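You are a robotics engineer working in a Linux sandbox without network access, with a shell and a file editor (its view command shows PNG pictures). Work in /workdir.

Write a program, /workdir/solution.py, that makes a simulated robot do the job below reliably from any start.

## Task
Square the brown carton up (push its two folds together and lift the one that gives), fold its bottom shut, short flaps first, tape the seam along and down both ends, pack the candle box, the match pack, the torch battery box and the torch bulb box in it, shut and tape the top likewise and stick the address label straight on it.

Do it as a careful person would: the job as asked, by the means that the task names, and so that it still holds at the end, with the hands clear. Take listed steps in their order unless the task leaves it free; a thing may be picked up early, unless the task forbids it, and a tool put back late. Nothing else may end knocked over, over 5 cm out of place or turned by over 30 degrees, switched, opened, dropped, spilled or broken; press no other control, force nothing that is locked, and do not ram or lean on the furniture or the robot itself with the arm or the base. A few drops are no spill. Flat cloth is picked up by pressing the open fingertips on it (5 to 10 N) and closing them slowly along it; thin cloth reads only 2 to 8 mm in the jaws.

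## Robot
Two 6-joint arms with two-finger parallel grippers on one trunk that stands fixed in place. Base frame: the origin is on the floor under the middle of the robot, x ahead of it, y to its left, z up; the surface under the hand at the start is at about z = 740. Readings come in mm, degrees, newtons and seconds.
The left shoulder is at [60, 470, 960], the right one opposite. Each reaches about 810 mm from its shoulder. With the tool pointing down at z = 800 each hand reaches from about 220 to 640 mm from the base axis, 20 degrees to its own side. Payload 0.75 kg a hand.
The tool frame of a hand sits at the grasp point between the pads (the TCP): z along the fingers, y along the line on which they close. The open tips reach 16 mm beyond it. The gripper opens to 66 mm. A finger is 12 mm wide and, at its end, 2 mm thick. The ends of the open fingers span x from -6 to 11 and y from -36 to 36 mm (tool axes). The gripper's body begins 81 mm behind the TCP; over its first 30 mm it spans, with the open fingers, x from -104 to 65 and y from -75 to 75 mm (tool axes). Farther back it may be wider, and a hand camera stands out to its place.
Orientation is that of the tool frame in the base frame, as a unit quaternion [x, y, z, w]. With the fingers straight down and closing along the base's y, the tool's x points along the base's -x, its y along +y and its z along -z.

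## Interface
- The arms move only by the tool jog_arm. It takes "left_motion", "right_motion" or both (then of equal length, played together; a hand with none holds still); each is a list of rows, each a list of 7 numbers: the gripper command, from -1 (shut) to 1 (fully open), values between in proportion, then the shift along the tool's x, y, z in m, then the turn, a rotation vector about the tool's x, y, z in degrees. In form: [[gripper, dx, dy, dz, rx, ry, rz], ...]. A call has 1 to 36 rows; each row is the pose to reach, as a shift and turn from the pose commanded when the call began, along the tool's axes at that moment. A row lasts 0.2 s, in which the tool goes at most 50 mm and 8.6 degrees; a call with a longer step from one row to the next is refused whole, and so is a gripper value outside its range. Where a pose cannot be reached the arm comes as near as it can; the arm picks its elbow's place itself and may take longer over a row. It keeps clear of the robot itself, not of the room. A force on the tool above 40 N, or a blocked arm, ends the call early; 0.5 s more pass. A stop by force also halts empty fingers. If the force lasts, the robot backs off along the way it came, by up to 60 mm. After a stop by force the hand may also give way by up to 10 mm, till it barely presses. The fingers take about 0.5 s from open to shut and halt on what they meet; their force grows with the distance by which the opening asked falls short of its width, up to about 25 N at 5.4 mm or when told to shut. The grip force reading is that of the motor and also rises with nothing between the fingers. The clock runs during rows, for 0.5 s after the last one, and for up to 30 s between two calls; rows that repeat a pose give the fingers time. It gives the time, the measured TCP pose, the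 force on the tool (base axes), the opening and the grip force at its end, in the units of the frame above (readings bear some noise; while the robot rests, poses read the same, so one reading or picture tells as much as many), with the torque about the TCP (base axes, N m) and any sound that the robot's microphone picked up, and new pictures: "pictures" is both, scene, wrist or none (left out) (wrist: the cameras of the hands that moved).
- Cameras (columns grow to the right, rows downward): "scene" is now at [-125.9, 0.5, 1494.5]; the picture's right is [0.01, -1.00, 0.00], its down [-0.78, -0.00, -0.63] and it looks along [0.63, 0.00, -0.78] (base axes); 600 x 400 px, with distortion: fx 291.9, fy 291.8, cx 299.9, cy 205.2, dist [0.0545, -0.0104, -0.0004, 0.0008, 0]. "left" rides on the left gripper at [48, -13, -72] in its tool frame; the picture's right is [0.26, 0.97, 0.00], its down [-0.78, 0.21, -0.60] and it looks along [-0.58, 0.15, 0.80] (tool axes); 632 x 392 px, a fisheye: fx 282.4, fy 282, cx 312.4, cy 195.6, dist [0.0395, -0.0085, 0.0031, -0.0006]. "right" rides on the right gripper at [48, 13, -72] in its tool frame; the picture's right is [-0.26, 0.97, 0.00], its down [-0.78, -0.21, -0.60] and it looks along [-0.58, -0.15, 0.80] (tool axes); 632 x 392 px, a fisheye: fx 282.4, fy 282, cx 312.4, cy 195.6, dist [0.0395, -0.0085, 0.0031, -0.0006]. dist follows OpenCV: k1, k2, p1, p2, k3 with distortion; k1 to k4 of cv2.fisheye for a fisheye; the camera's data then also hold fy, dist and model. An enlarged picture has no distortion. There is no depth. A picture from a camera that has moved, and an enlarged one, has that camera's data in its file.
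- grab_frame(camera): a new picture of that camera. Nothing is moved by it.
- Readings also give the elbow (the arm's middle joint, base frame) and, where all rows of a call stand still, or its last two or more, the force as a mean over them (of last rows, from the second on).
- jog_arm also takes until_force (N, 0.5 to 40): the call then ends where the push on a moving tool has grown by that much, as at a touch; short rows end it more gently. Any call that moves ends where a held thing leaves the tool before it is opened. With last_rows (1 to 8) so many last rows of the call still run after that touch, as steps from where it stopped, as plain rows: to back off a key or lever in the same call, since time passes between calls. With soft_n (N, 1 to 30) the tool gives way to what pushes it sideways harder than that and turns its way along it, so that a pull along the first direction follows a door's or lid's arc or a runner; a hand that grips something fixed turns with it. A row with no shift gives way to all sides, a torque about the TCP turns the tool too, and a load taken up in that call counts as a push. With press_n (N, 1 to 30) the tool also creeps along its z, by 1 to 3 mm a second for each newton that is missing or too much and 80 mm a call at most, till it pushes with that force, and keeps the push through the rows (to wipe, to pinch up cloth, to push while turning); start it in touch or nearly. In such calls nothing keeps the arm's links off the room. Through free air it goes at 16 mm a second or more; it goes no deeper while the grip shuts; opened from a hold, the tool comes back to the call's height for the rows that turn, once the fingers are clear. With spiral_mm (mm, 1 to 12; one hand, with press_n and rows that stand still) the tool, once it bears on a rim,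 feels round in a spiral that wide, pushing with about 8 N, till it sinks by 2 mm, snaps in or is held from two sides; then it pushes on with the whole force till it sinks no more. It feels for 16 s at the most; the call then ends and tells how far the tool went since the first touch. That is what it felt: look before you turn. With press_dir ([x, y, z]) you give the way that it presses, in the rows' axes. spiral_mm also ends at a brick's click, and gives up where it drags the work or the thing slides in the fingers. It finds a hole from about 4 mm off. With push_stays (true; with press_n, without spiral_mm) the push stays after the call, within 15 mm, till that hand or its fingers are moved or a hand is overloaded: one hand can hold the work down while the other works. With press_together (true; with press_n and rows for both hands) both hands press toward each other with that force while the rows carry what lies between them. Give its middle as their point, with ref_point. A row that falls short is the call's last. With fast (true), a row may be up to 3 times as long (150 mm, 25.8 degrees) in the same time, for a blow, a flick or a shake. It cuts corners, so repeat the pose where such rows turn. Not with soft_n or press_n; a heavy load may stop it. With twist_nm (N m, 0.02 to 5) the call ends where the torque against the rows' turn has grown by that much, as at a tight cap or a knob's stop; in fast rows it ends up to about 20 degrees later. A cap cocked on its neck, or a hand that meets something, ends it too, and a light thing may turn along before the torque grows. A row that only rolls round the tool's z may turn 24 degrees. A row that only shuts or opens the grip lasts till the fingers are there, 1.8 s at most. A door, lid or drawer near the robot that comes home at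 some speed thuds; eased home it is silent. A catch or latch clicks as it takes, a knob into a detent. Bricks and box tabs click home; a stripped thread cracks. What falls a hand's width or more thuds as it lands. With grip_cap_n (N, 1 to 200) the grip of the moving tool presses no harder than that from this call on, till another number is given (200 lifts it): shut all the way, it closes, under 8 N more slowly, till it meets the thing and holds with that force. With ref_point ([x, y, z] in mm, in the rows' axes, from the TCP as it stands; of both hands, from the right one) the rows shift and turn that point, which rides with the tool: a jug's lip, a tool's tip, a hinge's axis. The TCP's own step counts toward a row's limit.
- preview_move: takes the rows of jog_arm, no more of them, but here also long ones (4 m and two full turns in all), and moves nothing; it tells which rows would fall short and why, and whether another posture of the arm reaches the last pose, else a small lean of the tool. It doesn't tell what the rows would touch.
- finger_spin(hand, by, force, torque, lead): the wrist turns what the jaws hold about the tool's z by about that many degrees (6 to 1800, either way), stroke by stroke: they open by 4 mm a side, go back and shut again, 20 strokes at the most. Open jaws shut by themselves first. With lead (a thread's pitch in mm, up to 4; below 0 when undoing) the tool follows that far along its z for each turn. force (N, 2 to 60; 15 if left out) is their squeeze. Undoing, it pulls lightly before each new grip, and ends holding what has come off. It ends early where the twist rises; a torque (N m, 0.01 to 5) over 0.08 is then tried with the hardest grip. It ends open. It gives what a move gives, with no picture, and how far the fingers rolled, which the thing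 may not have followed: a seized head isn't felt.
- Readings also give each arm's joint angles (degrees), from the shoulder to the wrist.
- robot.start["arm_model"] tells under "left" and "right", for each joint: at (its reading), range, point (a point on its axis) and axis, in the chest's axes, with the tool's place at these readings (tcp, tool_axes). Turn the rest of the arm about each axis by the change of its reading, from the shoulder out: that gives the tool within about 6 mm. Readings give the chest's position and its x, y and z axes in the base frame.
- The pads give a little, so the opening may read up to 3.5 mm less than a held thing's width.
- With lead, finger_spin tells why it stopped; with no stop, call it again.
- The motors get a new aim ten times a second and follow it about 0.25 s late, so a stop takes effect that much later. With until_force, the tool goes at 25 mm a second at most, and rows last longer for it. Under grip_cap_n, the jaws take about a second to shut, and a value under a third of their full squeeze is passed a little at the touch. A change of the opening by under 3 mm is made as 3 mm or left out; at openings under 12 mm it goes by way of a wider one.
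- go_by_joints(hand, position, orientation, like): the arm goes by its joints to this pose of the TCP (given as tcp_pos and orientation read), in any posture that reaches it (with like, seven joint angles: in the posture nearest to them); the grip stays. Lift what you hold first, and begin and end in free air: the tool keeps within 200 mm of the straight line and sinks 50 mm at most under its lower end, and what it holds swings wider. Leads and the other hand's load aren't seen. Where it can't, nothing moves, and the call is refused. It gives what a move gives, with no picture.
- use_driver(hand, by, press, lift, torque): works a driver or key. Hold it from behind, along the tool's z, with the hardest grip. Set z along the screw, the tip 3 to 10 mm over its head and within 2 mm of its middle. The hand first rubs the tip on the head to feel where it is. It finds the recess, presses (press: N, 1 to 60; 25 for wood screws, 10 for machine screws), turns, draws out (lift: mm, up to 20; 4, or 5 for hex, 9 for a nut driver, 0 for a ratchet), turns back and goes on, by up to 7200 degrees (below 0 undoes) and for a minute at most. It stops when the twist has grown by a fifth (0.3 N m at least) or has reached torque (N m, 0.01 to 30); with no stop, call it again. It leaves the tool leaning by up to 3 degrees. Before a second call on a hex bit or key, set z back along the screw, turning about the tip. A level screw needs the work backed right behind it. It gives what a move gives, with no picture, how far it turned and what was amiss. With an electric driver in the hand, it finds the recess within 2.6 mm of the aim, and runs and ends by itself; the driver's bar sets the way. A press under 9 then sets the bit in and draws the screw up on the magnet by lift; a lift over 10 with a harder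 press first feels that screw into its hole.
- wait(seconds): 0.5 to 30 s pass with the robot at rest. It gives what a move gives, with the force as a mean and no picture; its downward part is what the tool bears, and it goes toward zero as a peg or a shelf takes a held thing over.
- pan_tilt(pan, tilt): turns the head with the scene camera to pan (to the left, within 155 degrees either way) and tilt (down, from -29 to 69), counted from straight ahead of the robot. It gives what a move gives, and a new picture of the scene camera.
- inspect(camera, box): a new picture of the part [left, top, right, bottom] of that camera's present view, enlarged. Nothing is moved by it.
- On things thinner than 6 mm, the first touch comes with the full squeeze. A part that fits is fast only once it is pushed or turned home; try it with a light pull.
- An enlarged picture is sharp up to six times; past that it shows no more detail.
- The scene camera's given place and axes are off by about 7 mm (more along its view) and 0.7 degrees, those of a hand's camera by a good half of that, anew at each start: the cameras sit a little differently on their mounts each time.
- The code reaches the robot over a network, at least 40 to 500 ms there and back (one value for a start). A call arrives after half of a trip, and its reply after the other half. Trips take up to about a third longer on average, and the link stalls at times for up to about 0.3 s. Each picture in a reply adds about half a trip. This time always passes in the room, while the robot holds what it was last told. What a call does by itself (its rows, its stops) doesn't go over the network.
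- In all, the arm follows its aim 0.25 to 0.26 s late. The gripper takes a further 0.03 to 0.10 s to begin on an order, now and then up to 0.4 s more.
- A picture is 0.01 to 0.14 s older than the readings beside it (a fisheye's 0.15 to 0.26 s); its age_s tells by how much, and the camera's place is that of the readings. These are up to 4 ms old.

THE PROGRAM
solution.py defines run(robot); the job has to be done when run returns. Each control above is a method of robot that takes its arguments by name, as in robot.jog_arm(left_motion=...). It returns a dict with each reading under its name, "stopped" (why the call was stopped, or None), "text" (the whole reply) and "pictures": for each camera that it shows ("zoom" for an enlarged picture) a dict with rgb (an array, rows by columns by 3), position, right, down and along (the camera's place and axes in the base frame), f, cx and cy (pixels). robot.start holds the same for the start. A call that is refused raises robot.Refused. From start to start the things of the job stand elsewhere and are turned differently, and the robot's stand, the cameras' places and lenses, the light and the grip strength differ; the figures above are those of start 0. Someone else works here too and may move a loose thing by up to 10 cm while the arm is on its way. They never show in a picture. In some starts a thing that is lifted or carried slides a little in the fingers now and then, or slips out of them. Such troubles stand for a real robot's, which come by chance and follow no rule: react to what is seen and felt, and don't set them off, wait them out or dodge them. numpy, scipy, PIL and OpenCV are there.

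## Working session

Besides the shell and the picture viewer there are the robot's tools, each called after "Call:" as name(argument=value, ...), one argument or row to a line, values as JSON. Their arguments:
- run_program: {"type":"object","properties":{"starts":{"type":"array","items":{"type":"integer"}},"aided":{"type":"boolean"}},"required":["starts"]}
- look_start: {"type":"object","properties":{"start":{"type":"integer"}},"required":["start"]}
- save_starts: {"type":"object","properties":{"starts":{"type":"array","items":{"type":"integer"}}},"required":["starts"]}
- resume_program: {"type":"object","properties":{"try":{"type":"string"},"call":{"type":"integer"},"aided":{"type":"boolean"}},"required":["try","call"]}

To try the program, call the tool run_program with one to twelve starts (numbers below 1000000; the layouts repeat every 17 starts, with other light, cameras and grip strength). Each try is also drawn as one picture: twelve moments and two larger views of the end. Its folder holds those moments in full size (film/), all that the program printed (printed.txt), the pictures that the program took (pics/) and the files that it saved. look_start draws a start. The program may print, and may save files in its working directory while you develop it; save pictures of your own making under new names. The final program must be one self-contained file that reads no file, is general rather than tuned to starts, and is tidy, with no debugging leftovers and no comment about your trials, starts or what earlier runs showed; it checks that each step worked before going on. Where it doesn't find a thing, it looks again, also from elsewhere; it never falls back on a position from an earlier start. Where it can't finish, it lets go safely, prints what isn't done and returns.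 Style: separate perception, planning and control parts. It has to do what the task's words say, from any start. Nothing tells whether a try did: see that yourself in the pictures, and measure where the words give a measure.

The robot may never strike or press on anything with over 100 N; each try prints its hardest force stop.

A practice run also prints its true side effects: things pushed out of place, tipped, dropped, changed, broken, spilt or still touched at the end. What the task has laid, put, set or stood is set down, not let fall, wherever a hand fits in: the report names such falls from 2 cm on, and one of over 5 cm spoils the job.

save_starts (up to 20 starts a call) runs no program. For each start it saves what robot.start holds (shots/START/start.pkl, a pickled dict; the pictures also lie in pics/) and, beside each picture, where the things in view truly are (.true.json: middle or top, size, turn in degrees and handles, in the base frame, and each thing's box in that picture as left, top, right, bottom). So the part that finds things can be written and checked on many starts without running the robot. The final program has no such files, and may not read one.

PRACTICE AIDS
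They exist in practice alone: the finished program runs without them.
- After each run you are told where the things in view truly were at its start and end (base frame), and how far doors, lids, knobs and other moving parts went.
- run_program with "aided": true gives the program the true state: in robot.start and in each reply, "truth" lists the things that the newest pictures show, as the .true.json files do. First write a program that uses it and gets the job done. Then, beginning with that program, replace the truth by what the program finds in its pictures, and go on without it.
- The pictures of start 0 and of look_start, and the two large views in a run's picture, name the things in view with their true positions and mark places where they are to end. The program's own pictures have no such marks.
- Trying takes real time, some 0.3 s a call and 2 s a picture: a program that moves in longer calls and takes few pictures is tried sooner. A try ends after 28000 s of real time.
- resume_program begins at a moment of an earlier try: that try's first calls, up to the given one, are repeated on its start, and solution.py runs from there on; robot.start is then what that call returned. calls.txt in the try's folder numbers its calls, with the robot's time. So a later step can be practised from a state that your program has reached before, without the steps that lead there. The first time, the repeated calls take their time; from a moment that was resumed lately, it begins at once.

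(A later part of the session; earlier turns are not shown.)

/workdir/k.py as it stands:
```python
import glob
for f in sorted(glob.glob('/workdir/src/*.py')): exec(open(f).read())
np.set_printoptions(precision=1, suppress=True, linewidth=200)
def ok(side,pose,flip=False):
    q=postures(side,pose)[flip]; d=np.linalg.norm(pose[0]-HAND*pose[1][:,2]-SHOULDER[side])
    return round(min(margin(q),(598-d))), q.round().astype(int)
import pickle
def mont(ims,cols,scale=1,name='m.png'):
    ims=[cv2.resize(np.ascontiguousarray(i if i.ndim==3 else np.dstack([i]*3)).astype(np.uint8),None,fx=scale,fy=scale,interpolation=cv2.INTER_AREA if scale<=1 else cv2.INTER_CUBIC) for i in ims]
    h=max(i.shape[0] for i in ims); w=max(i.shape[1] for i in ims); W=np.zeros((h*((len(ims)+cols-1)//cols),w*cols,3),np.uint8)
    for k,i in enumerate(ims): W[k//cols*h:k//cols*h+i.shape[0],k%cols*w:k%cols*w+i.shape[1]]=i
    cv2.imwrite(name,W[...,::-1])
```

```bash
cd /workdir && cat src/40_square.py src/50_gun.py; cat b.sh; grep -n "RB\.\|truth" src/*.py | cut -c1-200
```

```text
LOWER_TIP = vec(3.5, -33, 16)       # of the open hand that is rolled by a quarter turn


def drag_blank(job):
    """Slides the flat carton under the right fingertips, one end at a time, to where both hands can work on it."""
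    control, arm, flat = job.control, job.control.right, LyingModel(play=(.5, .5))

    def over(s):
        point = job.carton.at(s, 0, 40)
        return by_tip(point, tilt(azimuth(point - SHOULDER['right']), 15))

    for _ in range(9):
        blank = job.see_lying(flat)
        target = job.site.blank_place(blank, job.gun)
        if blank.is_near(target, 14, 6) and room_at_fold(blank, job.gun) > min(8, room_at_fold(target, job.gun) - 10):
            return
        end = max((-60, 215), key=lambda s: abs((target.at(s, 0) - blank.at(s, 0)) @ blank.e2))
        shift = target.at(end, 0) - blank.at(end, 0)
        control.travel(arm, over(end), job.travel_height, -1)
        if not job.see_lying(flat).is_near(blank, 12, 5):
            continue
        control.travel(arm, over(end), job.travel_height)
        control.shift(arm, Z * -20)
        control.press(arm, 8)
        control.shift(arm, shift + 4 * unit(shift), speed=8, free=False); arms('dragged %d %s' % (end, ii(shift)), arm)
        control.lift_off(arm, Z * 110)
        job.carton = blank.towards(target, .6)
    raise Failed('the flat carton could not be slid into place')


def rising_fold(carton, opening, radius=160):
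    """The fold that rises as the lying carton opens."""
    return carton.at(115 + radius * cos(opening), 0, 3.5 + radius * sin(opening))


def lifting(carton, point, lean=25):
    return by_tip(point, tilt(carton.yaw + 180, lean, 90), LOWER_TIP)


def squeeze_folds(job):
    """Pushes the right fold towards the left one, which the left fingers stop, and lifts it until it gives.
    The thin edges of the fingertips meet both folds at half their height, where they give most easily."""
    control, left, right = job.control, job.control.left, job.control.right

    def stop(height):
        return by_tip(job.carton.at(-124, 0, height), tilt(job.carton.yaw, 38, -90))

    blank = job.carton
    control.travel(right, lifting(blank, blank.at(288, 0, 45)), job.travel_height, 1)
    control.travel(left, stop(45), job.travel_height, -1)
    if not job.see_lying(LyingModel(play=(.5, .5))).is_near(blank, 15, 6):
        return False
    blank = job.carton
    control.reach({left: [stop(8)], right: [lifting(blank, blank.at(286, 0, 9))]}, speed=12, within=1.5)
    control.press(left, 5); log('down', left.point(), right.point(LOWER_TIP))
    control.shift(right, blank.e1 * -28, speed=5, free=False); arms('push', left, right); log(blank.local(right.point(LOWER_TIP)))
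    for step in [blank.e1 * -14 + Z * 28] + [blank.e1 * -7 + Z * 2] * 6:
        if control.shift(right, step, speed=4, free=False):
            break
        arms('more', left, right); log(blank.local(right.point(LOWER_TIP)))
        values = job.eyes.check(LyingModel(play=(10, 5)), (*blank.centre[:2], blank.yaw, 8, 2))
        if values is not None and values[3] > 8:
            job.carton = Frame(values, values[2])
            return True
    return False


def overbend(job):
    """Takes the fold that gave up and over, so far beyond upright that the walls spring back to square."""
    control, left, right, carton = job.control, job.control.left, job.control.right, job.carton

    def reached():
        s, _, z = carton.local(right.point(LOWER_TIP)) - carton.local(rising_fold(carton, 0, 0))
        return np.degrees(np.arctan2(z, s))

    def press_on(opening, force):
        """Moves on along the arc while pressing on the wall, which keeps the carton from sliding."""
        start = reached()
        inward = rising_fold(carton, 0, 0) - rising_fold(carton, (start + opening) / 2)
        right.goal = right.pose
        control.shift(right, rising_fold(carton, opening) - rising_fold(carton, start), speed=4, free=False, pause=3,
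                      press_n=force, press_dir=[float(x) for x in right.order[1].T @ unit(inward)])
        arms('arc %d' % reached(), left, right); peek(carton.at(30, 0, 70), 66)

    control.go({right: [lifting(carton, rising_fold(carton, opening, radius), lean)
                        for opening, radius, lean in ((25, 145, 28), (45, 150, 32), (60, 153, 35), (75, 156, 35))]},
               speed=8, free=False); arms('arc %d' % reached(), left, right); peek(carton.at(30, 0, 70), 66)
    press_on(90, 12)
    control.grip(right, right.grip, 4, press_n=14, press_dir=(right.order[1].T @ -Z).tolist(), push_stays=True)
    control.lift_off(left, Z * 30 - carton.e1 * 20)
    control.go({left: [shifted(left.pose, Z * 170 - carton.e1 * 150)]})
    press_on(108, 12)
    start, start_pose = rising_fold(carton, reached()), right.pose

    def onward(*places):
        return [shifted(start_pose, rising_fold(carton, *place) - start) for place in places]

    control.move({right: onward((120, 158), (130, 158), (136, 158))}, speed=6, free=False); arms('arc %d' % reached(), right); peek(carton.at(30, 0, 70), 66)
    for pl in ((125, 158), (112, 158), (100, 159), (88, 163), (85, 240)): control.go({right: onward(pl)}, speed=8, free=False); arms('back', right); peek(carton.at(30, 0, 100), 66)
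    control.settle(right)
    job.opening = 85


def square_up(job):
    control = job.control
    job.see_lying(LyingModel())
    make_room_for_blank(job)
    for _ in range(4):
        drag_blank(job)
        if squeeze_folds(job):
            overbend(job)
        else:
            control.lift_off(control.right, job.carton.e1 * 30)
            control.lift_off(control.left, Z * 40)
        control.park(control.right, control.left)
        job.see_lying(LyingModel())
        if job.opening > 70:
            return
    raise Failed('the carton could not be squared up')


def gun_grasp(gun, hold):
    """The right hand on the lying gun, turned a little where its wrist would come to its end."""
    poses = [hold.on_table(gun)]
    poses += [turned(poses[0], poses[0][0], rot(Z, turn)) for turn in (2, -2, 4, -4, 6, -6, 8, -8, 11, -11)]
    return max(poses, key=lambda pose: min(4, *(margin(postures('right', shifted(pose, Z * up))[0]) for up in (0, 55))))


def over_gun(pose):
    """Joint angles from just above the lying gun to high above it; the wrist never stretches out between them."""
    low, high, hanging = (postures('right', pose)[0] for pose in (shifted(pose, Z * 55), shifted(pose, Z * 280), PARKED['right']))
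    return low, np.r_[high[:3], low[3:] + .3 * (hanging - low)[3:]]


def holds_gun(arm):
    return arm.grip == -1 and 17 < arm.width < 28


def grip_gun(job):
    """Closes the right jaws on the gun's handle unless it has been moved meanwhile; returns whether they hold it."""
    control, arm, before = job.control, job.control.right, job.gun
    job.hold = GunHold()
    pose = gun_grasp(before, job.hold)
    low, high = over_gun(pose)
    way = arm.by_joints(low) if abs(arm.q - low).max() < 30 else arm.by_joints(high, low)
    control.go({arm: [(*pose, .5) for pose in way]}, speed=30, turn=8)
    job.gun = job.see(GunModel(), before, [control.left])
    if control.is_parked(arm) or not job.gun.is_near(before, 12, 8):
        return False
    pose = job.hold.on_table(job.gun)[0], pose[1]
    control.reach({arm: [shifted(pose, Z * 45)]}, within=1.5, speed=15); log(arm.q)
    if not control.move({arm: [pose]}, speed=8, free=False) and arm.error()[2] < 6:
        control.grip(arm, -1, 5, grip_cap_n=FULL_GRIP); arms('gun', arm)
    if not holds_gun(arm):
        release_gun(job)
    return holds_gun(arm)


def release_gun(job):
    job.control.grip(job.control.right, .6)
    job.control.lift_off(job.control.right, Z * 55)


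def take_gun(job):
    control, arm = job.control, job.control.right
    for _ in range(5):
        if grip_gun(job):
            _, high = over_gun(arm.goal)
            control.shift(arm, Z * 55, speed=10)
            if holds_gun(arm):
                control.move({arm: arm.by_joints(high, postures('right', Taping(job).hanging())[0])}, speed=20, turn=5); arms('gun', arm); log(arm.q)
            if holds_gun(arm):
                return
            control.grip(arm, .6)
            control.park(arm)
            job.gun = job.see(GunModel(), job.gun, [control.left])
    raise Failed('the tape gun could not be picked up')


def slide_gun(job, place):
    """Slides the lying gun to a place unless it is there, and parks the hand."""
    control, arm = job.control, job.control.right
    for _ in range(5):
        if job.gun.is_near(place, 16, 13):
            return control.park(arm)
        if grip_gun(job):
            control.move({arm: [shifted(gun_grasp(place, job.hold), Z * 2)]}, speed=5, turn=2, free=False, pause=2)
            release_gun(job)
            job.gun = job.see(GunModel(), place, [control.left])
    raise Failed('the tape gun did not get to its place')


def make_room_for_blank(job):
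    """Slides the gun aside, until it has been used for the last time, if the right hand would meet it at the fold."""
    if room_at_fold(job.site.blank_place(job.carton, job.gun), job.gun) < 12:
        home = job.gun
        job.gun_aside = Y * min(-40, -630 - home.centre[1])
        slide_gun(job, Frame(home.centre + job.gun_aside, home.yaw))


def lay_gun(job):
    """Lays the gun down where it was taken from."""
    control, arm = job.control, job.control.right
    if not job.site.boxes:
        job.gun, job.gun_aside = Frame(job.gun.centre - job.gun_aside, job.gun.yaw), np.zeros(3)
    home = job.gun
    if holds_gun(arm):
        pose = gun_grasp(home, GunHold(*job.hold.values[:2]))
        low, high = over_gun(pose)
        control.move({arm: arm.by_joints(high, low)}, speed=20, turn=5)
        control.move({arm: [shifted(pose, Z * 2)]}, speed=5, free=False, pause=2); arms('laid', arm)
        release_gun(job)
    job.gun = job.see(GunModel(), home, [control.left])
    slide_gun(job, home)


def lay_strip(job):
    """The left fingers hold both long flaps down, and make way once the tape holds them."""
    control, left = job.control, job.control.left
    if not job.taped and not left.push:
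        raise Failed('the long flaps have come open')
    if not holds_gun(control.right):
        take_gun(job)
    if job.taped:
        carton = job.see_standing(held=True)
        hold_down(job, by_tip(carton.at(-55, 0, job.height + 2), tilt(carton.yaw - 20, 52)), 14)
    job.see_standing(held=True)
    taping = Taping(job)
    control.lean(left, 18)
    try:
        taping.up_right_wall(); peek(taping.top, 60)
        taping.along_top(min(-25, (left.point() - taping.top) @ taping.way - 80), 6, 0); peek(taping.top, 60)
        job.taped = True
        control.lift_off(left, Z * 50 + taping.way * 30)
        beside = holding_down(job, 5, 54, -47)
        control.go({left: [(*pose, -1) for pose in left.swing(shifted(beside, vec(-5, 130, 50)))]})
        taping.along_top(40, 0, -5)
        hold_down(job, beside, 16)
        taping.along_top(100, -5, -10); peek(taping.top, 60)
        taping.down_left_wall(); peek(taping.top, 60)
    finally:
        taping.lift()
        if job.taped:
            let_go(job)
        taping.go_back()
    job.see_standing(held=True)
    bare = job.bare_share()
    job.taped = bare < .9
    if bare > .06 or job.bare_share('left') > .3:
        raise Failed('the tape has gaps')


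def check_right_wall(job):
    control, arm, R = job.control, job.control.right, tilt(job.carton.yaw + 170, 20)
    pose = by_tip(job.carton.at(HALF_LONG, 0, job.height - 25), R, HAND_CAMERA + 220 * HAND_CAMERA_AXIS)
    control.travel(arm, pose, TABLE + job.height + 120, 1)
    bare = job.bare_share('right')
    control.park(arm)
    if bare > .3:
        raise Failed('the tape does not go down the right wall')


def shut_and_tape(job):
    if not job.taped:
        close_long_flaps(job); mark('close_long_flaps' + ('' if job.site.boxes else '2'), job)
    try:
        attempt(job, lay_strip, withdraw=False)
    finally:
        lay_gun(job)
    check_right_wall(job)
#!/bin/bash
# b.sh NAME [CALL0 | RUN TAG]
cd /workdir; cat src/*.py dev/common.py > solution.py
if [ -n "$3" ]; then python3 - "$2" "$3" >> solution.py <<'P'
import sys,glob,base64,pickle
f=glob.glob('runs/%s*/state_%s.pkl'%(sys.argv[1],sys.argv[2]))[0]; d=open(f,'rb').read()
print('STATE=%r'%base64.b64encode(d)); print(f.split('/')[1],pickle.loads(d)[0],file=sys.stderr)
P
else echo "STATE=None; CALL0=${2:-0}" >> solution.py; fi
cat dev/$1.py >> solution.py; python3 -m py_compile solution.py
src/39_boxes.py:186:    control.park(arm, height=990); peek(carton.at(0, 0, 60), 45); log(name, ii(carton.local(vec(*RB.truth[name]['centre']))), RB.truth[name]['yaw'] - carton.yaw, RB.truth[name]['ti
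```

```bash
cd /workdir && cat src/34_models.py src/35_eyes.py
```

```text
# ------------------------------------------------- perception: what is sought

def closed(mask, size=5):
    return cv2.morphologyEx(np.uint8(mask), cv2.MORPH_CLOSE, np.ones((size, size))) > 0


def opened(mask, size):
    return ~closed(~mask, size)


class Model:
    """How a thing looks. Its numbers are x, y, yaw and then those of its parts that move."""
    period, usual = 180, (400, 0, -80)      # the turn after which it looks the same; where a search sets out
    spread = 15, 15, 10
    least_outline, most_stray = .65, .09

    def mark(self, view):
        """Pixels of a colour that tells it from other things."""
        return self.inside(view)

    def outside(self, view):
        return view.table()


class BoxModel(Model):
    COLOURS = {'candle box': ('blue',), 'torch bulb box': ('green',),
               'match pack': ('yellow', 'orange', 'red'), 'torch battery box': ('red',)}

    def __init__(self, name, gun):
        self.name, self.gun = name, gun

    def shape(self, values):
        return [Block(Frame(values, values[2]), BOXES[self.name]).corners()]

    def mark(self, view):
        gun = view.cover([Block(self.gun, (340, 160, 65)).corners()])
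        return closed(view.coloured(self.COLOURS[self.name][0])) & (gun == 0)

    def inside(self, view):
        dull = view.card() & ~opened(view.card(), 21) & (self.name == 'match pack')     # yellow seen edge on
        return closed(view.coloured(*self.COLOURS[self.name]) | view.white() & ~self.outside(view) | opened(dull, 3), 13)

    def outside(self, view):
        return view.table() | opened(view.card(), 21) | opened(view.pale(), 75)


class GunModel(Model):
    name, period, usual = 'tape gun', 360, (450, -600, 0)
    least_outline = .5

    def shape(self, values):
        gun = Frame(values, values[2])
        return [gun.at(*ROLLER_ON_GUN) + body @ rot(Z, gun.yaw).T for body in (TAPE_ROLL, GUN_HANDLE)]

    def inside(self, view):
        return closed(view.coloured('red', 'orange'))


class HeldGunModel(GunModel):
    """The gun in a hand that has this pose; its numbers are those of a GunHold."""
    spread, most_stray = (12, 8, 8), .2

    def __init__(self, pose):
        self.pose = pose

    def shape(self, values):
        hold = GunHold(*values)
        return [self.pose[0] + (body - hold.place) @ hold.axes @ self.pose[1].T for body in (TAPE_ROLL, TAPE_BAND, GUN_HANDLE)]

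    def inside(self, view):
        return closed(view.tape() | (view.red > .5), 7)

    def outside(self, view):
        return view.table() | view.white() | view.card() & (view.red - view.blue < .7)


class LabelModel(Model):
    name, usual = 'address label', (540, 100, -85)

    def __init__(self, height=LABEL[2]):
        self.height = height

    def shape(self, values):
        return [Block(Frame(values, values[2]), (*LABEL[:2], self.height)).corners(self.height - .1)]

    def inside(self, view):
        return closed(view.white())

    def outside(self, view):
        return (view.grey() if self.height == LABEL[2] else view.card() | view.tape() | view.table()) & ~closed(view.white(), 15)


class HeldLabelModel(LabelModel):
    """The label in the jaws. Its numbers are where they hold it, its yaw and how far it droops at its middle."""
    spread, least_outline = (6, 6, 10, 5), .5

    def shape(self, values):
        frame, bodies, (t, z) = Frame(values, values[2]), [], (-16, self.height + 5)
        for droop in values[3] + vec(-8, 2, 5):
            ahead, lower = t + LABEL[1] / 3 * cos(droop), z - LABEL[1] / 3 * sin(droop)
            bodies.append(np.array([frame.at(side * LABEL[0], *end) for side in (-.5, .5) for end in ((t, z), (ahead, lower))]))
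            t, z = ahead, lower
        return bodies


class LyingModel(Model):
    """The carton on its front wall, whose middle is its place; then come how far its walls stand up
    and how far it is tipped over its left fold."""
    name, usual = 'carton', (390, -230, -80, 2, 0)

    def __init__(self, length=TUBE, play=(15, .5)):
        self.ends, self.spread = (-length / 2, length / 2), (15, 15, 10, *play)

    def shape(self, values):
        frame, s, z = Frame(values, values[2]), 160 * cos(values[3]), 160 * sin(values[3])
        section = (-117, 0), (-117, 5), (117, 0), (117 + s, z), (117 + s, z + 5), (s - 117, z + 5)
        return [np.array([frame.at(s, t, z + (s + 117) * sin(values[4])) for s, z in section for t in self.ends])]

    def inside(self, view):
        return closed(view.card() | view.coloured('orange'))

    def outside(self, view):
        return view.table() | view.white()


class StandingModel(LyingModel):
    """The carton on one end. After x, y and yaw come its skew, the angles of its upper flaps and,
    if it stands on its flaps, that of the near one below."""

    def __init__(self, height, play):
        self.height, self.spread = height, (15, 15, 10, *play, 7)

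    def shape(self, values):
        frame, base = Frame(values, values[2], values[3]), self.height - UPRIGHT
        bodies = [Block(frame, (2 * HALF_LONG, 2 * HALF_WIDE, self.height)).corners(base)]
        flaps = [(side, self.height, angle) for side, angle in zip(WALLS, values[4:8])]
        if base > FLAP / 2:
            flaps += [('left', base + 8, 180), ('right', base + 8, 180), ('near', base, 180 - values[8]), ('far', base, 180)]
        for side, height, angle in flaps:
            crease, out, along = frame.crease(side, height)
            half = (HALF_WIDE if WALLS[side][0] else HALF_LONG) - 5
            bodies.append(np.array([on_flap(crease + aside * along, out, angle, radius, off)
                                    for aside, radius, off in product((-half, half), (0, FLAP), (-3, 0))]))
        return bodies


def tape_gaps(view, start, end, across):
    """The share of a line that shows bare card where tape should be, and the share that is in sight."""
    line = np.linspace(start, end, int(np.linalg.norm(end - start) / 4))
    pixels = np.float32(view.project(line[:, None] + np.outer((-12, -6, 6, 12), across)))
    tape = view.tape()
    taped, bare = (cv2.remap(np.float32(mask), pixels[..., 0], pixels[..., 1], cv2.INTER_LINEAR).mean(axis=1)
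                   for mask in (tape, view.card() & ~tape))
    return ((bare > .4) & (taped < .2)).mean(), (bare + taped > .4).mean()


def search(view, model, values, turns):
    """The place and turn in this picture that suit the thing best."""
    fit, trials = Fit(view, model.shape, model.mark(view), model.outside(view)), []
    for turn in turns:
        trial = vec(*values) + np.eye(len(values))[2] * turn
        shift, score = fit.slide(trial, 3)
        middle = np.vstack(model.shape(trial)).mean(axis=0)
        trial[:2] += (view.on_level(view.project(middle) + shift, middle[2] - TABLE) - middle)[:2]
        trials.append((score, trial))
    return [trial for _, trial in sorted(trials, key=lambda pair: -pair[0])]


def measure(view, model, trials):
    """The thing's numbers, refined from the best of these trials; None if the picture does not bear them out."""
    fit = Fit(view, model.shape, model.inside(view), model.outside(view))
    results = [fit.refine(trial, model.spread) for trial in trials]
    qualities, mark = np.array([fit.quality(values) for values in results]), model.mark(view)
    marks = [mark[view.cover(model.shape(values)) > 0] for values in results]
    explained = vec(*map(np.sum, marks))
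    best = np.argmax(qualities @ (1, -3) + 2 * explained / max(explained.max(), 1))
    values, (outline, stray) = results[best], qualities[best]
    seen(view, model, values, outline, stray)
    if outline < model.least_outline or stray > model.most_stray or explained[best] <= .15 * marks[best].size:
        return None
    return values


# -------------------------------------------------------- perception: looking

HEAD_TURNS = (-12, 52), (12, 46), (-36, 46)     # pan and tilt: the usual one, and others to look again from
TABLE_TOP = np.array(list(product((215, 680), (-860, 400), (TABLE,))))

# x, y, z and tilt of poses in which the head camera sees the fingertips and every joint turns a good deal.
SHOWN = {'left': ((420, 260, 885, -130, 20, 0), (330, 240, 935, -113, 75, -45), (265, 150, 1050, -150, 55, 0),
                  (250, 170, 1060, -95, 70, 0), (390, -60, 900, -115, 30, 0), (250, -103, 916, -141, 40, 0),
                  (250, -200, 915, -107, 55, 0), (258, -190, 1050, -110, 75, 0)),
         'right': ((420, -480, 896, 140, 30, 0), (390, -500, 912, 75, 40, 0), (240, -430, 1040, 85, 60, 0),
                   (266, -245, 1047, 150, 40, 0), (420, -250, 900, 120, 25, 0), (280, -142, 925, 90, 40, -45),
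                   (259, 59, 902, 127, 40, 0), (250, -20, 1060, 120, 75, -45))}


class Eyes:
    """Finds things with the head camera."""

    def __init__(self, control):
        self.control, self.mount, self.white, self.table = control, np.zeros(6), np.ones(3), None
        self.turn(*HEAD_TURNS[0])
        self.white = self.look([TABLE_TOP], 0).colour_of_light()

    def turn(self, pan, tilt):
        self.wide = Camera(self.control.call('pan_tilt', pan=pan, tilt=tilt)['pictures']['scene'], self.mount)

    def look(self, bodies, margin):
        """An enlarged picture of these bodies with so many millimetres round them."""
        points = np.vstack(bodies)
        pixels, size = self.wide.project(points), vec(600, 400)
        extent = np.ptp(pixels, axis=0) + 2 * margin * self.wide.pixels_per_mm(points.mean(axis=0))
        half = size / 2 * np.clip((extent / size).max(), 1 / 6, 1)
        middle = np.clip((pixels.min(axis=0) + pixels.max(axis=0)) / 2, half, size - half)
        box = [int(round(x)) for x in (*(middle - half), *(middle + half))]
        return View(self.control.robot.inspect(camera='scene', box=box)['pictures']['zoom'], self.mount, self.white, self.table)

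    def look_by_hand(self, arm):
        """The middle of a hand camera's view, placed by where the hand truly is."""
        picture = dict(self.control.robot.inspect(camera=arm.side, box=[121, 50, 511, 310])['pictures']['zoom'])
        R = arm.pose[1] @ arm.reading[1].T
        picture['position'] = arm.pose[0] + R @ (picture['position'] - arm.reading[0])
        picture.update({axis: R @ picture[axis] for axis in ('right', 'down', 'along')})
        return View(picture, np.zeros(6), View(picture, np.zeros(6), np.ones(3)).colour_of_light())

    def calibrate(self):
        """Shows the camera each hand in a number of poses, so that arms and camera come to agree."""
        arms, sightings = (self.control.left, self.control.right), []
        for arm in arms:
            for shown in SHOWN[arm.side]:
                path = [(*pose, 1) for pose in arm.swing((vec(*shown[:3]), tilt(*shown[3:])))]
                self.control.go({arm: path}, speed=45, turn=8, pause=1)
                view = self.look(finger_ends(arm.pose), 50)
                sightings += [(view, arm.side, arm.q, *tip) for tip in find_fingertips(view, arm.pose).items()]
            self.control.park(arm)
        self.mount, offsets, misses = solve_calibration(sightings)
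        self.wide.place(self.mount)
        log('calibration', len(misses), np.median(misses).round(2), misses.max().round(1), self.mount, offsets['left'], offsets['right'])
        for arm in arms:
            if sum(miss < 2.5 for miss, sighting in zip(misses, sightings) if sighting[1] == arm.side) < 7:
                raise Failed(f'the {arm.side} fingertips were not seen well enough')
            arm.correct(offsets[arm.side])

    def table_top(self):
        """The outline of the table, as far as it is seen."""
        view = self.look([TABLE_TOP], 0)
        top = cv2.morphologyEx(np.uint8(view.table() & (view.light > .6)), cv2.MORPH_OPEN, np.ones((5, 5)))
        _, parts, sizes, _ = cv2.connectedComponentsWithStats(top)
        large = (sizes[parts, cv2.CC_STAT_AREA] > top.sum() / 10) & (top > 0)
        self.table = np.float32(view.on_level(cv2.convexHull(cv2.findNonZero(np.uint8(large)))[:, 0], 0)[:, :2])
        return self.table

    def check(self, model, expected):
        """The numbers of a thing that should be about as expected but may have been moved; None if it is not seen."""
        view = self.look(model.shape(expected), 45)
        values = measure(view, model, [vec(*expected), *search(view, model, expected, (0, -8, 8))[:1]])
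        return self.around(model, expected, 150, range(-40, 41, 10)) if values is None else values

    def around(self, model, values, margin, turns):
        values = search(self.look(model.shape(values), margin), model, values, turns)[0]
        view = self.look(model.shape(values), 45)
        return measure(view, model, search(view, model, values, turns)[:3])

    def find(self, model, expected=None, busy=()):
        """Finds a thing: where it is expected, then all over the table with the head turned and
        the hands that are not busy aside."""
        values = None if expected is None else self.check(model, expected)
        start = model.usual if expected is None else expected
        turns = range(-model.period // 2, model.period // 2, 10)
        for index, head in enumerate(HEAD_TURNS):
            if values is not None:
                break
            self.control.park(*[arm for arm in (self.control.right, self.control.left) if arm not in busy])
            if index:
                self.turn(*head)
            values = self.around(model, search(self.look([TABLE_TOP], 0), model, start, turns)[0], 90, turns)
            if index:
                self.turn(*HEAD_TURNS[0])
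        if values is None:
            raise Failed(f'the {model.name} was not found')
        values[2] = start[2] + wrap(values[2] - start[2], model.period)
        return values
```

```bash
cd /workdir && cat src/38_plan.py src/39_boxes.py; cat t8.py t8.sh
```

```text
# ------------------------------------------------------------------ planning

FINGERS = [(x, y * (35 + (16 - z) / 4), z) for x in (-8, 12) for y in (-1, 1) for z in (16, -4, -30, -55)]
PALM = [*product((-22, 22), (-75, -38, 0, 38, 75), (-81, -111)), *product((-104, -65), (-24, 24), (-81, -135)),
        *product((40, 65), (-30, 30), (-62, -111)), *product((-35, 35), (-35, 35), (-150, -200))]
OPEN_HAND, SHUT_HAND = np.array(FINGERS + PALM, float), np.array(PALM + [(0, -40, -50), (0, 40, -50)], float)


def freedom(side, pose):
    """Degrees or millimetres that a pose leaves to the arm's limits."""
    return min(margin(postures(side, pose)[0]) - 6, ARM_REACH - stretch(side, pose), stretch(side, pose) - 215)


def clearance(side, pose, blocks, hand=OPEN_HAND):
    """How far the hand and the forearm stay from these blocks and from the robot's base plate."""
    wrist = pose[0] - HAND * pose[1][:, 2]
    q = postures(side, pose)[0] * MIRROR[side]
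    forearm = rot(Z, q[0]) @ rot(Y, q[1] + q[2]) @ Z
    points = np.vstack([pose[0] + hand @ pose[1].T,
                        [wrist - k * forearm - 28 * Z for k in range(0, 301, 40)]])
    return min(block.distance(points) for block in [BASE_PLATE, *blocks])


class Grasp:
    """A way to take a box from above by its long sides. The hand leans along the box towards one end;
    for more reach it may be turned or canted against the box, which the closing jaws then set straight."""

    def __init__(self, side, end, lean, roll=0, turn=0, cant=0):
        self.side, self.end, self.lean, self.roll, self.turn, self.cant = side, end, lean, roll, turn, cant

    def holding(self, box, turn=0, cant=0):
        R = tilt(box.frame.yaw + 90 * self.end + turn, self.lean) @ rot(X, cant) @ rot(Z, self.roll)
        return by_tip(box.frame.at(0, 0, box.size[2] - 22), R, (2.5, 0, 14))

    def taking(self, box):
        return self.holding(box, self.turn, self.cant)

    def cost(self):
        return abs(self.lean - 12) / 2 + abs(self.turn) + 2 * abs(self.cant) + self.roll / 30

    def fits(self, box):
        return box.size[0] / cos(self.turn) + 14 * sin(abs(self.turn)) + 20 * sin(abs(self.cant)) < 59

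    def is_free(self, pose, blocks, room):
        return (all(freedom(self.side, shifted(pose, Z * up)) > 0 for up in (0, 70))
                and clearance(self.side, pose, blocks) > room)


def grasps(side):
    choices = product((1, -1), (12, 0, 22, 32, 42), (0, 180), (0, -11, 11, -22, 22, -32, 32), (0, -12, 12))
    return sorted((Grasp(side, *choice) for choice in choices), key=Grasp.cost)


def plan_transfer(side, box, places, blocks):
    """The plainest grasp that takes a box to one of these places, and that place; or None."""
    for room in (10, 3):
        for grasp in grasps(side):
            if grasp.fits(box) and grasp.is_free(grasp.taking(box), blocks, room):
                for place in places:
                    if grasp.is_free(grasp.holding(Block(place, box.size)), blocks, room):
                        return grasp, place
    return None


def room_at_fold(blank, gun):
    """How far the open right fingers stay from the gun when they stand at the flat carton's right fold."""
    fingers = np.array([blank.at(s, t) for s in (280, 320, 362) for t in (-14, 14)])
    roll = np.linalg.norm(fingers - gun.at(38, 8.5), axis=1).min() - 54
    return min(roll, Block(Frame(gun.at(0, -35), gun.yaw), (310, 58, 50)).distance(fingers))


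def can_be_taken(box, blocks):
    return any(grasp.fits(box) and grasp.is_free(grasp.taking(box), blocks, 12)
               for side in SHOULDER for grasp in grasps(side) if grasp.cost() < 30)


def dragging(side, lean, box, shift):
    """The pose in which the shut fingertips rest on a box to slide it, a little behind its middle."""
    top = box.frame.at(0, 0, box.size[2]) - 8 * unit(shift)
    return by_tip(top, tilt(azimuth(top - SHOULDER[side]), lean))


# Across the middle of the carton, clear of the short flaps' sweep and staggered so that no finger comes
# between two boxes: s, t, height of the support, the hand's lean.
PACKING = {'torch bulb box': (-32, 37, 7, 15), 'candle box': (26, -15, 7, 6),
           'match pack': (8, -35, 43, 2), 'torch battery box': (-3, 39, 43, 15)}
LOWER_LAYER = 'torch bulb box', 'candle box'


class Site:
    """Where on the table the work is done, and what stands about."""

    def __init__(self, table, feeder):
        self.table, self.feeder, self.boxes, self.carton = table, feeder, {}, None
        edge = next((x for x in range(200, 340) if self.on_table([(x, -300), (x, 80)], 0)), None)
        if edge is None:
            raise Failed('the table is out of reach')
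        # Both hands reach the standing carton here, and the gun can pass over it.
        self.work = Frame((max(355, edge + 95), -190), -43)
        self.edge = edge
        # Here the left hand leaves a box for the right one, pointing to the right shoulder.
        yaw = -np.degrees(np.arcsin((max(268, edge + 28) - SHOULDER['right'][0]) / 585))
        line = Frame(SHOULDER['right'], yaw)
        self.relay = {name: Frame(line.at(0, 578 + 170 * sin(lean)), yaw) for name, (*_, lean) in PACKING.items()}
        self.relay_zone = Block(Frame(line.at(0, 598), yaw), (110, 138, 200))
        self.zones = [self.relay_zone, Block(Frame((self.work.centre[0] + 10, -190), 0), (420, 380, 200))]

    def on_table(self, points, margin):
        return all(cv2.pointPolygonTest(self.table, (float(p[0]), float(p[1])), True) > margin for p in points)

    def blank_place(self, blank, gun):
        """The nearest place at which both hands reach the folds of the flat carton and stay clear of the gun."""
        def cost(place):
            way = np.linalg.norm(place.centre - blank.centre) + 3 * abs(place.yaw - blank.yaw)
            return way + 3 * max(0, place.centre[1] + 205) + 10 * max(0, 28 - room_at_fold(place, gun))

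        xs = np.linspace(max(340, self.edge + 65), max(365, self.edge + 75), 3)
        return min((Frame((x, y), yaw) for x, y, yaw in product(xs, range(-228, -155, 12), range(-92, -79, 3))), key=cost)

    def blocks(self, *but):
        boxes = [box for name, box in self.boxes.items() if name not in but]
        return [self.feeder, *boxes, *(self.carton_blocks() if self.carton else [])]

    def carton_blocks(self):
        frame = self.carton or self.work
        return [Block(frame, (240, 170, UPRIGHT + FLAP)), Block(frame, (234, 280, 165))]

    def at_relay(self):
        return [name for name, box in self.boxes.items() if box.frame.is_near(self.relay[name], 15, 181)]

    def relay_places(self, name, turns):
        return [Frame(self.relay[name].centre, self.relay[name].yaw + turn + half) for turn in turns for half in (0, 180)]

    def parking_places(self, name):
        """Free places for a box on the left, the farthest left first, with the box about in line with the left arm."""
        box, blocks, places = self.boxes[name], self.blocks(name), []
        for y, x, turn in product(range(380, 59, -20), range(260, 561, 20), (0, -30, 30, 60, 90)):
            place = Block(Frame((x, y), azimuth(vec(x, y, 0) - SHOULDER['left']) + 90 + turn), box.size)
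            if (self.on_table(place.corners(), 12) and all(place.gap(zone) > 9 for zone in self.zones)
                    and all(place.gap(block) > 27 for block in blocks)):
                places += [place.frame, Frame((x, y), place.frame.yaw + 180)]
                if len(places) > 24:
                    break
        return places

    def plan_relay(self, name):
        return plan_transfer('left', self.boxes[name], self.relay_places(name, (0, -10, 10)),
                             self.blocks(name, *self.at_relay()) + self.carton_blocks())

    def plan_packing(self, name):
        box, options = self.boxes[name], [Grasp('right', end, PACKING[name][3]) for end in (1, -1)]
        return next((grasp for grasp in options if grasp.is_free(grasp.taking(box), self.blocks(name), 0)), None)

    def in_the_way(self):
        """The boxes that lie in a zone or that the standing carton would shut in; one may wait at the relay."""
        waiting = self.at_relay()
        names = [name for name, box in self.boxes.items()
                 if name not in waiting and any(box.gap(zone) < 0 for zone in self.zones)]
        names = names or [name for name in self.boxes if not self.plan_relay(name)]
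        return names + [name for name in waiting if names or name not in LOWER_LAYER]

    def plan_clearing(self, name):
        """Takes a box to the left, or with the right hand to where the left one gets it."""
        box, blocks = self.boxes[name], self.blocks(name)
        plans = [(plan_transfer('left', box, self.parking_places(name), blocks), 0)]
        if not self.at_relay() and all(self.relay_zone.gap(block) > 0 for block in blocks):
            plans.append((plan_transfer('right', box, self.relay_places(name, (0, -20, 20, -45, 45, 90)), blocks), 20))
        plans = [(plan[0].cost() + detour, index, plan) for index, (plan, detour) in enumerate(plans) if plan]
        return min(plans)[2] if plans else None

    def plan_drag(self, name):
        """Slides a box that no hand can take to where one can, lengthwise so that it does not tip.
        Returns the side and lean of the hand that does it and the shift, or None."""
        box, blocks = self.boxes[name], self.blocks(name)
        for length, turn in product((45, 70, 100, 140), (90, -90, 70, -70, 110, -110, 55, -55, 125, -125)):
            shift = heading(box.frame.yaw + turn) * length
            way = [Block(Frame(box.frame.centre + shift * k, box.frame.yaw), box.size) for k in np.linspace(0, 1, 7)]
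            if (way[-1].frame.centre[0] > max(560, box.frame.centre[0]) or not self.on_table(way[-1].corners(), 10)
                    or any(step.gap(block) < min(10, box.gap(block)) for step, block in product(way, blocks))
                    or not can_be_taken(way[-1], blocks)):
                continue
            for lean, side in product((22, 35, 48), SHOULDER):
                if all(freedom(side, shifted(pose, Z * 30)) > 0 and clearance(side, pose, blocks, SHUT_HAND) > 5
                       for pose in (dragging(side, lean, step, shift) for step in way)):
                    return side, lean, shift
        return None

# ------------------------------------------------------------ the job's steps

class Job:
    """The robot, and where the things were last seen."""

    def __init__(self, control):
        self.control = control
        control.park(control.right, control.left)
        self.eyes = Eyes(control)
        self.eyes.calibrate()
        self.gun, self.label = self.see(GunModel()), self.see(LabelModel())
        self.site = Site(self.eyes.table_top(), Block(Frame(self.label.at(0, 14), self.label.yaw), (122, 146, 76))); log('gun', ii(self.gun.centre), self.gun.yaw)
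        for name in BOXES:
            self.see_box(name)
        self.carton, self.opening = None, 2.        # how far the walls of the lying carton stand up
        self.height, self.flaps = None, None        # of the standing carton: its upper creases and flaps
        self.length, self.taped = TUBE, False       # from end to end, and whether tape holds the upper long flaps
        self.labelled = False
        self.travel_height, self.hold, self.gun_aside = 900, GunHold(), np.zeros(3)

    def see(self, model, expected=None, busy=()):
        values = self.eyes.find(model, expected and (*expected.centre[:2], expected.yaw), busy)
        return Frame(values, values[2])

    def see_box(self, name):
        known = self.site.boxes.get(name)
        self.site.boxes[name] = Block(self.see(BoxModel(name, self.gun), known and known.frame), BOXES[name])
        return self.site.boxes[name]

    def see_lying(self, model):
        values = self.eyes.find(model, self.carton and (*self.carton.centre[:2], self.carton.yaw, self.opening, 0))
        self.carton, self.opening = Frame(values, values[2]), values[3]
        return self.carton

    def see_standing(self, held=False, **flaps):
        """Looks at the standing carton; flaps names those that have been bent since, with their angles."""
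        carton = self.carton
        self.flaps.update(flaps)
        locked = self.height < BOTTOM_UP - 20 or self.flaps['right'] > 15       # a folded flap keeps it square
        model = StandingModel(self.height, [1 if locked else 5] + [10 if angle < 70 else 1 for angle in self.flaps.values()])
        model.most_stray += .2 * self.labelled
        skew = np.clip(carton.skew, -2, 2) if locked else carton.skew
        busy = (self.control.left, self.control.right) if held else ()
        values = self.eyes.find(model, (*carton.centre[:2], carton.yaw, skew, *self.flaps.values(), 0), busy)
        self.carton, self.flaps = Frame(values, *values[2:4]), dict(zip(WALLS, values[4:8]))
        return self.carton

    def see_hold(self):
        """Looks how the gun sits in the right hand."""
        model = HeldGunModel(self.control.right.pose)
        view = self.eyes.look(model.shape(self.hold.values), 50)
        values = measure(view, model, [vec(*self.hold.values) + (0, 0, lean) for lean in (0, -8, 8)])
        if values is None:
            raise Failed('the gun does not sit well in the hand')
        self.hold = GunHold(*values)

    def see_held_label(self, expected):
        """Looks how the label hangs from the left jaws, which should hold it at this frame's middle; None if it does not."""
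        model = HeldLabelModel(self.control.left.point()[2] - TABLE)
        values = vec(*expected.centre[:2], expected.yaw, 27)
        values = measure(self.eyes.look(model.shape(values), 45), model, [values + (0, 0, turn, 0) for turn in (0, -12, 12)])
        return None if values is None else Frame(values, values[2])

    def bare_share(self, side=None):
        """How much of the tape's way over the top, or down the wall of a side, is bare. A hand looks at the right wall."""
        top, carton = self.height + 2, self.carton
        ends = [carton.at(s, 0, top) for s in (108, -108)]
        if side:
            ends = [carton.at(WALLS[side][0] * HALF_LONG, 0, top - depth) for depth in (10, 42)]
        view = self.eyes.look_by_hand(self.control.right) if side == 'right' else self.eyes.look(ends, 40)
        bare, in_sight = tape_gaps(view, *ends, carton.e2); log('gaps', side, bare, in_sight); shot(view, ends)
        return bare


def holds(arm, box):
    return box.size[0] - 6 < arm.width < box.size[0] + 4


def take_box(job, name, grasp):
    """Picks a box up unless it has been moved while the hand was on its way; returns whether it is held."""
    control, arm, before = job.control, getattr(job.control, grasp.side), job.site.boxes[name]
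    control.park(control.other(arm))
    control.travel(arm, shifted(grasp.taking(before), Z * 70), job.travel_height, 1)
    box = job.see_box(name)
    if not box.frame.is_near(before.frame, 10, 8):
        return False
    control.travel(arm, shifted(grasp.taking(box), Z * 70), job.travel_height, 1)
    control.reach({arm: [shifted(grasp.taking(box), Z * 35)]}, within=1.5, speed=15)
    if not control.move({arm: [grasp.taking(box)]}, speed=8, free=False) and arm.error()[2] < 6:
        control.move({arm: [(*grasp.taking(box), -1), drawn_in(arm.side, grasp.holding(box))]},
                     speed=4, turn=3, free=False, pause=6, grip_cap_n=BOX_GRIP)
        arms('took ' + name, arm)
        if holds(arm, box):
            return True
    control.grip(arm, 1)
    control.lift_off(arm, Z * 70)
    control.park(arm)
    job.see_box(name)
    return False


def lower(control, arm, pose, height):
    """Takes a hand down from a height to a pose; returns whether nothing was in its way."""
    if not control.approach({arm: [shifted(pose, Z * min(60, height - pose[0][2]))]}, within=1.5, speed=15):
        return False
    control.move({arm: [shifted(pose, Z * 15)]}, speed=10, free=False)
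    control.move({arm: [pose]}, speed=5, free=False, pause=1); arms('set', arm)
    return arm.pose[0][2] < pose[0][2] + 14


def carry(job, arm, box, pose, height, else_back=True):
    """Brings the held box over a pose at this height and sets it down there; returns whether it arrived."""
    control, start = job.control, arm.goal
    cut = control.move({arm: arm.way_over(pose, height)}, speed=22)
    arrived = not cut and holds(arm, box) and lower(control, arm, pose, height) and holds(arm, box)
    if else_back and not arrived and holds(arm, box):
        carry(job, arm, box, start, height, False)
        return False
    control.grip(arm, min(1, (box.size[0] + 7) / 33 - 1))
    control.move({arm: [shifted(arm.goal, Z * 45)]}, speed=10, free=False)
    return arrived


def transfer(job, name, grasp, place):
    """Tries to move a box to another place on the table."""
    site, arm = job.site, getattr(job.control, grasp.side)
    if not take_box(job, name, grasp):
        return
    box, there = site.boxes[name], Block(place, site.boxes[name].size)
    way = [Block(box.frame.towards(place, k), (box.size[1], box.size[1], 1)) for k in np.linspace(0, 1, 9)]
    height = 95 if any(site.feeder.gap(step) < 0 for step in way) else 55
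    pose = shifted(grasp.holding(there), Z * 1)
    site.boxes[name] = there
    if not carry(job, arm, box, pose, pose[0][2] + height):
        job.control.park(arm)
        job.see_box(name)


def drag_box(job, name):
    """Slides a box under the fingertips to where a hand may take it."""
    control, (side, lean, shift) = job.control, job.site.plan_drag(name)
    arm, box = getattr(control, side), job.site.boxes[name]
    control.park(control.other(arm))
    control.travel(arm, shifted(dragging(side, lean, box, shift), Z * 30), job.travel_height, -1)
    if job.see_box(name).frame.is_near(box.frame, 10, 20) and not control.is_parked(arm):
        control.reach({arm: [shifted(dragging(side, lean, box, shift), Z * 10)]})
        control.press(arm, 9)
        control.shift(arm, shift, speed=8, free=False)
        control.lift_off(arm, Z * 80)
        job.site.boxes[name] = Block(Frame(box.frame.centre + shift, box.frame.yaw), box.size)
        job.see_box(name)


def move_aside(job, names):
    """Moves one of these boxes, if one can be moved."""
    site = job.site
    for name in names:
        if site.plan_clearing(name):
            return transfer(job, name, *site.plan_clearing(name))
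    for name in names:
        if name not in site.at_relay() and site.plan_drag(name):
            return drag_box(job, name)
    raise Failed(f'the {names[0]} cannot be moved out of the way')


def clear_work_place(job):
    """Moves the boxes that lie where the carton will be handled."""
    for _ in range(14):
        names = job.site.in_the_way()
        if not names:
            return job.control.park(job.control.right, job.control.left)
        move_aside(job, sorted(names, key=lambda name: -job.site.boxes[name].frame.centre[1]))
    raise Failed('the work place could not be cleared')


def put_in(job, name, grasp):
    """Tries to lower a box into the carton with the right hand; returns whether it is in."""
    control, arm, (s, t, support, _) = job.control, job.control.right, PACKING[name]
    if not take_box(job, name, grasp):
        return False
    carton, box = job.see_standing(held=True), job.site.boxes[name]
    place = Frame(carton.at(s, t), carton.yaw + 90 - 90 * grasp.end)
    pose = shifted(grasp.holding(Block(place, box.size)), Z * (support + 3))
    arrived = carry(job, arm, box, pose, TABLE + UPRIGHT + FLAP + 50)
    control.park(arm, height=990); peek(carton.at(0, 0, 60), 45); log(name, ii(carton.local(vec(*RB.truth[name]['centre']))), RB.truth[name]['yaw'] - carton.yaw, RB.truth[name]['tilt']) if name in RB.truth else 0
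    return arrived or Block(carton, (2 * HALF_LONG, 2 * HALF_WIDE, UPRIGHT)).gap(job.see_box(name)) < -15


def pack_box(job, name):
    """The left hand brings a box within reach of the right one, which packs it."""
    site = job.site
    for _ in range(10):
        site.carton = job.carton
        if site.plan_packing(name):
            if put_in(job, name, site.plan_packing(name)):
                del site.boxes[name]
                return
        elif site.plan_relay(name):
            transfer(job, name, *site.plan_relay(name))
        else:
            move_aside(job, [name])
    raise Failed(f'the {name} did not get into the carton')


def pack(job):
    for name in sorted(PACKING, key=lambda name: (name not in LOWER_LAYER, name not in job.site.at_relay())):
        if name in job.site.boxes:
            pack_box(job, name)
exec(open('k.py').read())
import time,sys,pickle
rng=np.random.default_rng(int(sys.argv[1]) if len(sys.argv)>1 else 0)
S=pickle.load(open('sites.pkl','rb'))
def nm(k): return k.split()[-2][:4]
def aside(site,names,o):
    k=next((k for k in names if site.plan_clearing(k)),None)
    if k is None:
        k=next((k for k in names if k not in site.at_relay() and site.plan_drag(k)),None)
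        if k is None: o.append('STUCK %s'%[(nm(k),site.boxes[k].frame.centre[:2].round(),round(site.boxes[k].frame.yaw)) for k in names]); return False
        sd,ln,sh=site.plan_drag(k); site.boxes[k].frame.centre+=sh; o.append('DRAG %s %s%s'%(nm(k),sd[0]+str(ln),sh[:2].round())); return True
    g,pl=site.plan_clearing(k); site.boxes[k]=Block(pl,BOXES[k]); o.append('%s:%s%d/%d/%d>%d,%d'%(nm(k),g.side[0],g.lean,g.turn,g.cant,*pl.centre[:2])); return True
import os
def someone(site,k,o):
    for _ in range(50):
        b=site.boxes[k]; nb=Block(Frame(b.frame.centre+heading(rng.uniform(0,360))*rng.uniform(50,100),b.frame.yaw),b.size)
        if site.on_table(nb.corners(),5) and all(nb.gap(x)>8 for x in site.blocks(k)): site.boxes[k]=nb; o.append('MOVED %s%s'%(nm(k),nb.frame.centre[:2].round())); return
M=os.environ.get('M','')
for n in ([int(a) for a in sys.argv[2:]] or range(17)):
    table,T=S[n]; L=T['address label']; F=Frame(L['centre'],L['yaw']); t0=time.time()
    site=Site(np.float32(table),Block(Frame(F.at(0,14),F.yaw),(122,146,76)))
    for k in BOXES:
        if k in T: site.boxes[k]=Block(Frame(T[k]['centre']+rng.normal(0,2,3),T[k]['yaw']),BOXES[k])
    o=['e%d n%d'%(site.edge,len(site.boxes))]
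    if M=='1': someone(site,rng.choice(list(BOXES)),o)
    for _ in range(12):
        names=sorted(site.in_the_way(),key=lambda k:-site.boxes[k].frame.centre[1])
        if not names or not aside(site,names,o): break
    else: o.append('ENDLESS')
    mk=rng.choice(list(BOXES)); mi=rng.integers(2); o.append('|'); site.carton=Frame(site.work.centre+rng.normal(0,5,3),site.work.yaw+rng.normal(0,2))
    for k in sorted(PACKING,key=lambda k:(k not in LOWER_LAYER,k not in site.at_relay())):
        if k not in site.boxes: continue
        for _ in range(7):
            if M=='2' and k==mk and _==mi: someone(site,k,o)
            if site.plan_packing(k): break
            p=site.plan_relay(k)
            if p: site.boxes[k]=Block(Frame(p[1].centre+rng.normal(0,2,3),p[1].yaw),BOXES[k]); o.append(nm(k))
            elif not aside(site,[k],o): break
        else: o.append('NORIGHT')
        del site.boxes[k]
    print(n,' '.join(o),'%.0fs'%(time.time()-t0),flush=True)
cd /workdir; (for s in 1 2 3; do python3 t8.py $s $@; done > /tmp/a.txt & for s in 4 5 6; do python3 t8.py $s $@; done > /tmp/b.txt; wait); cat /tmp/a.txt /tmp/b.txt | grep -E "STUCK|NORIGHT|ENDLESS" | sort -n | cut -c1-220
```

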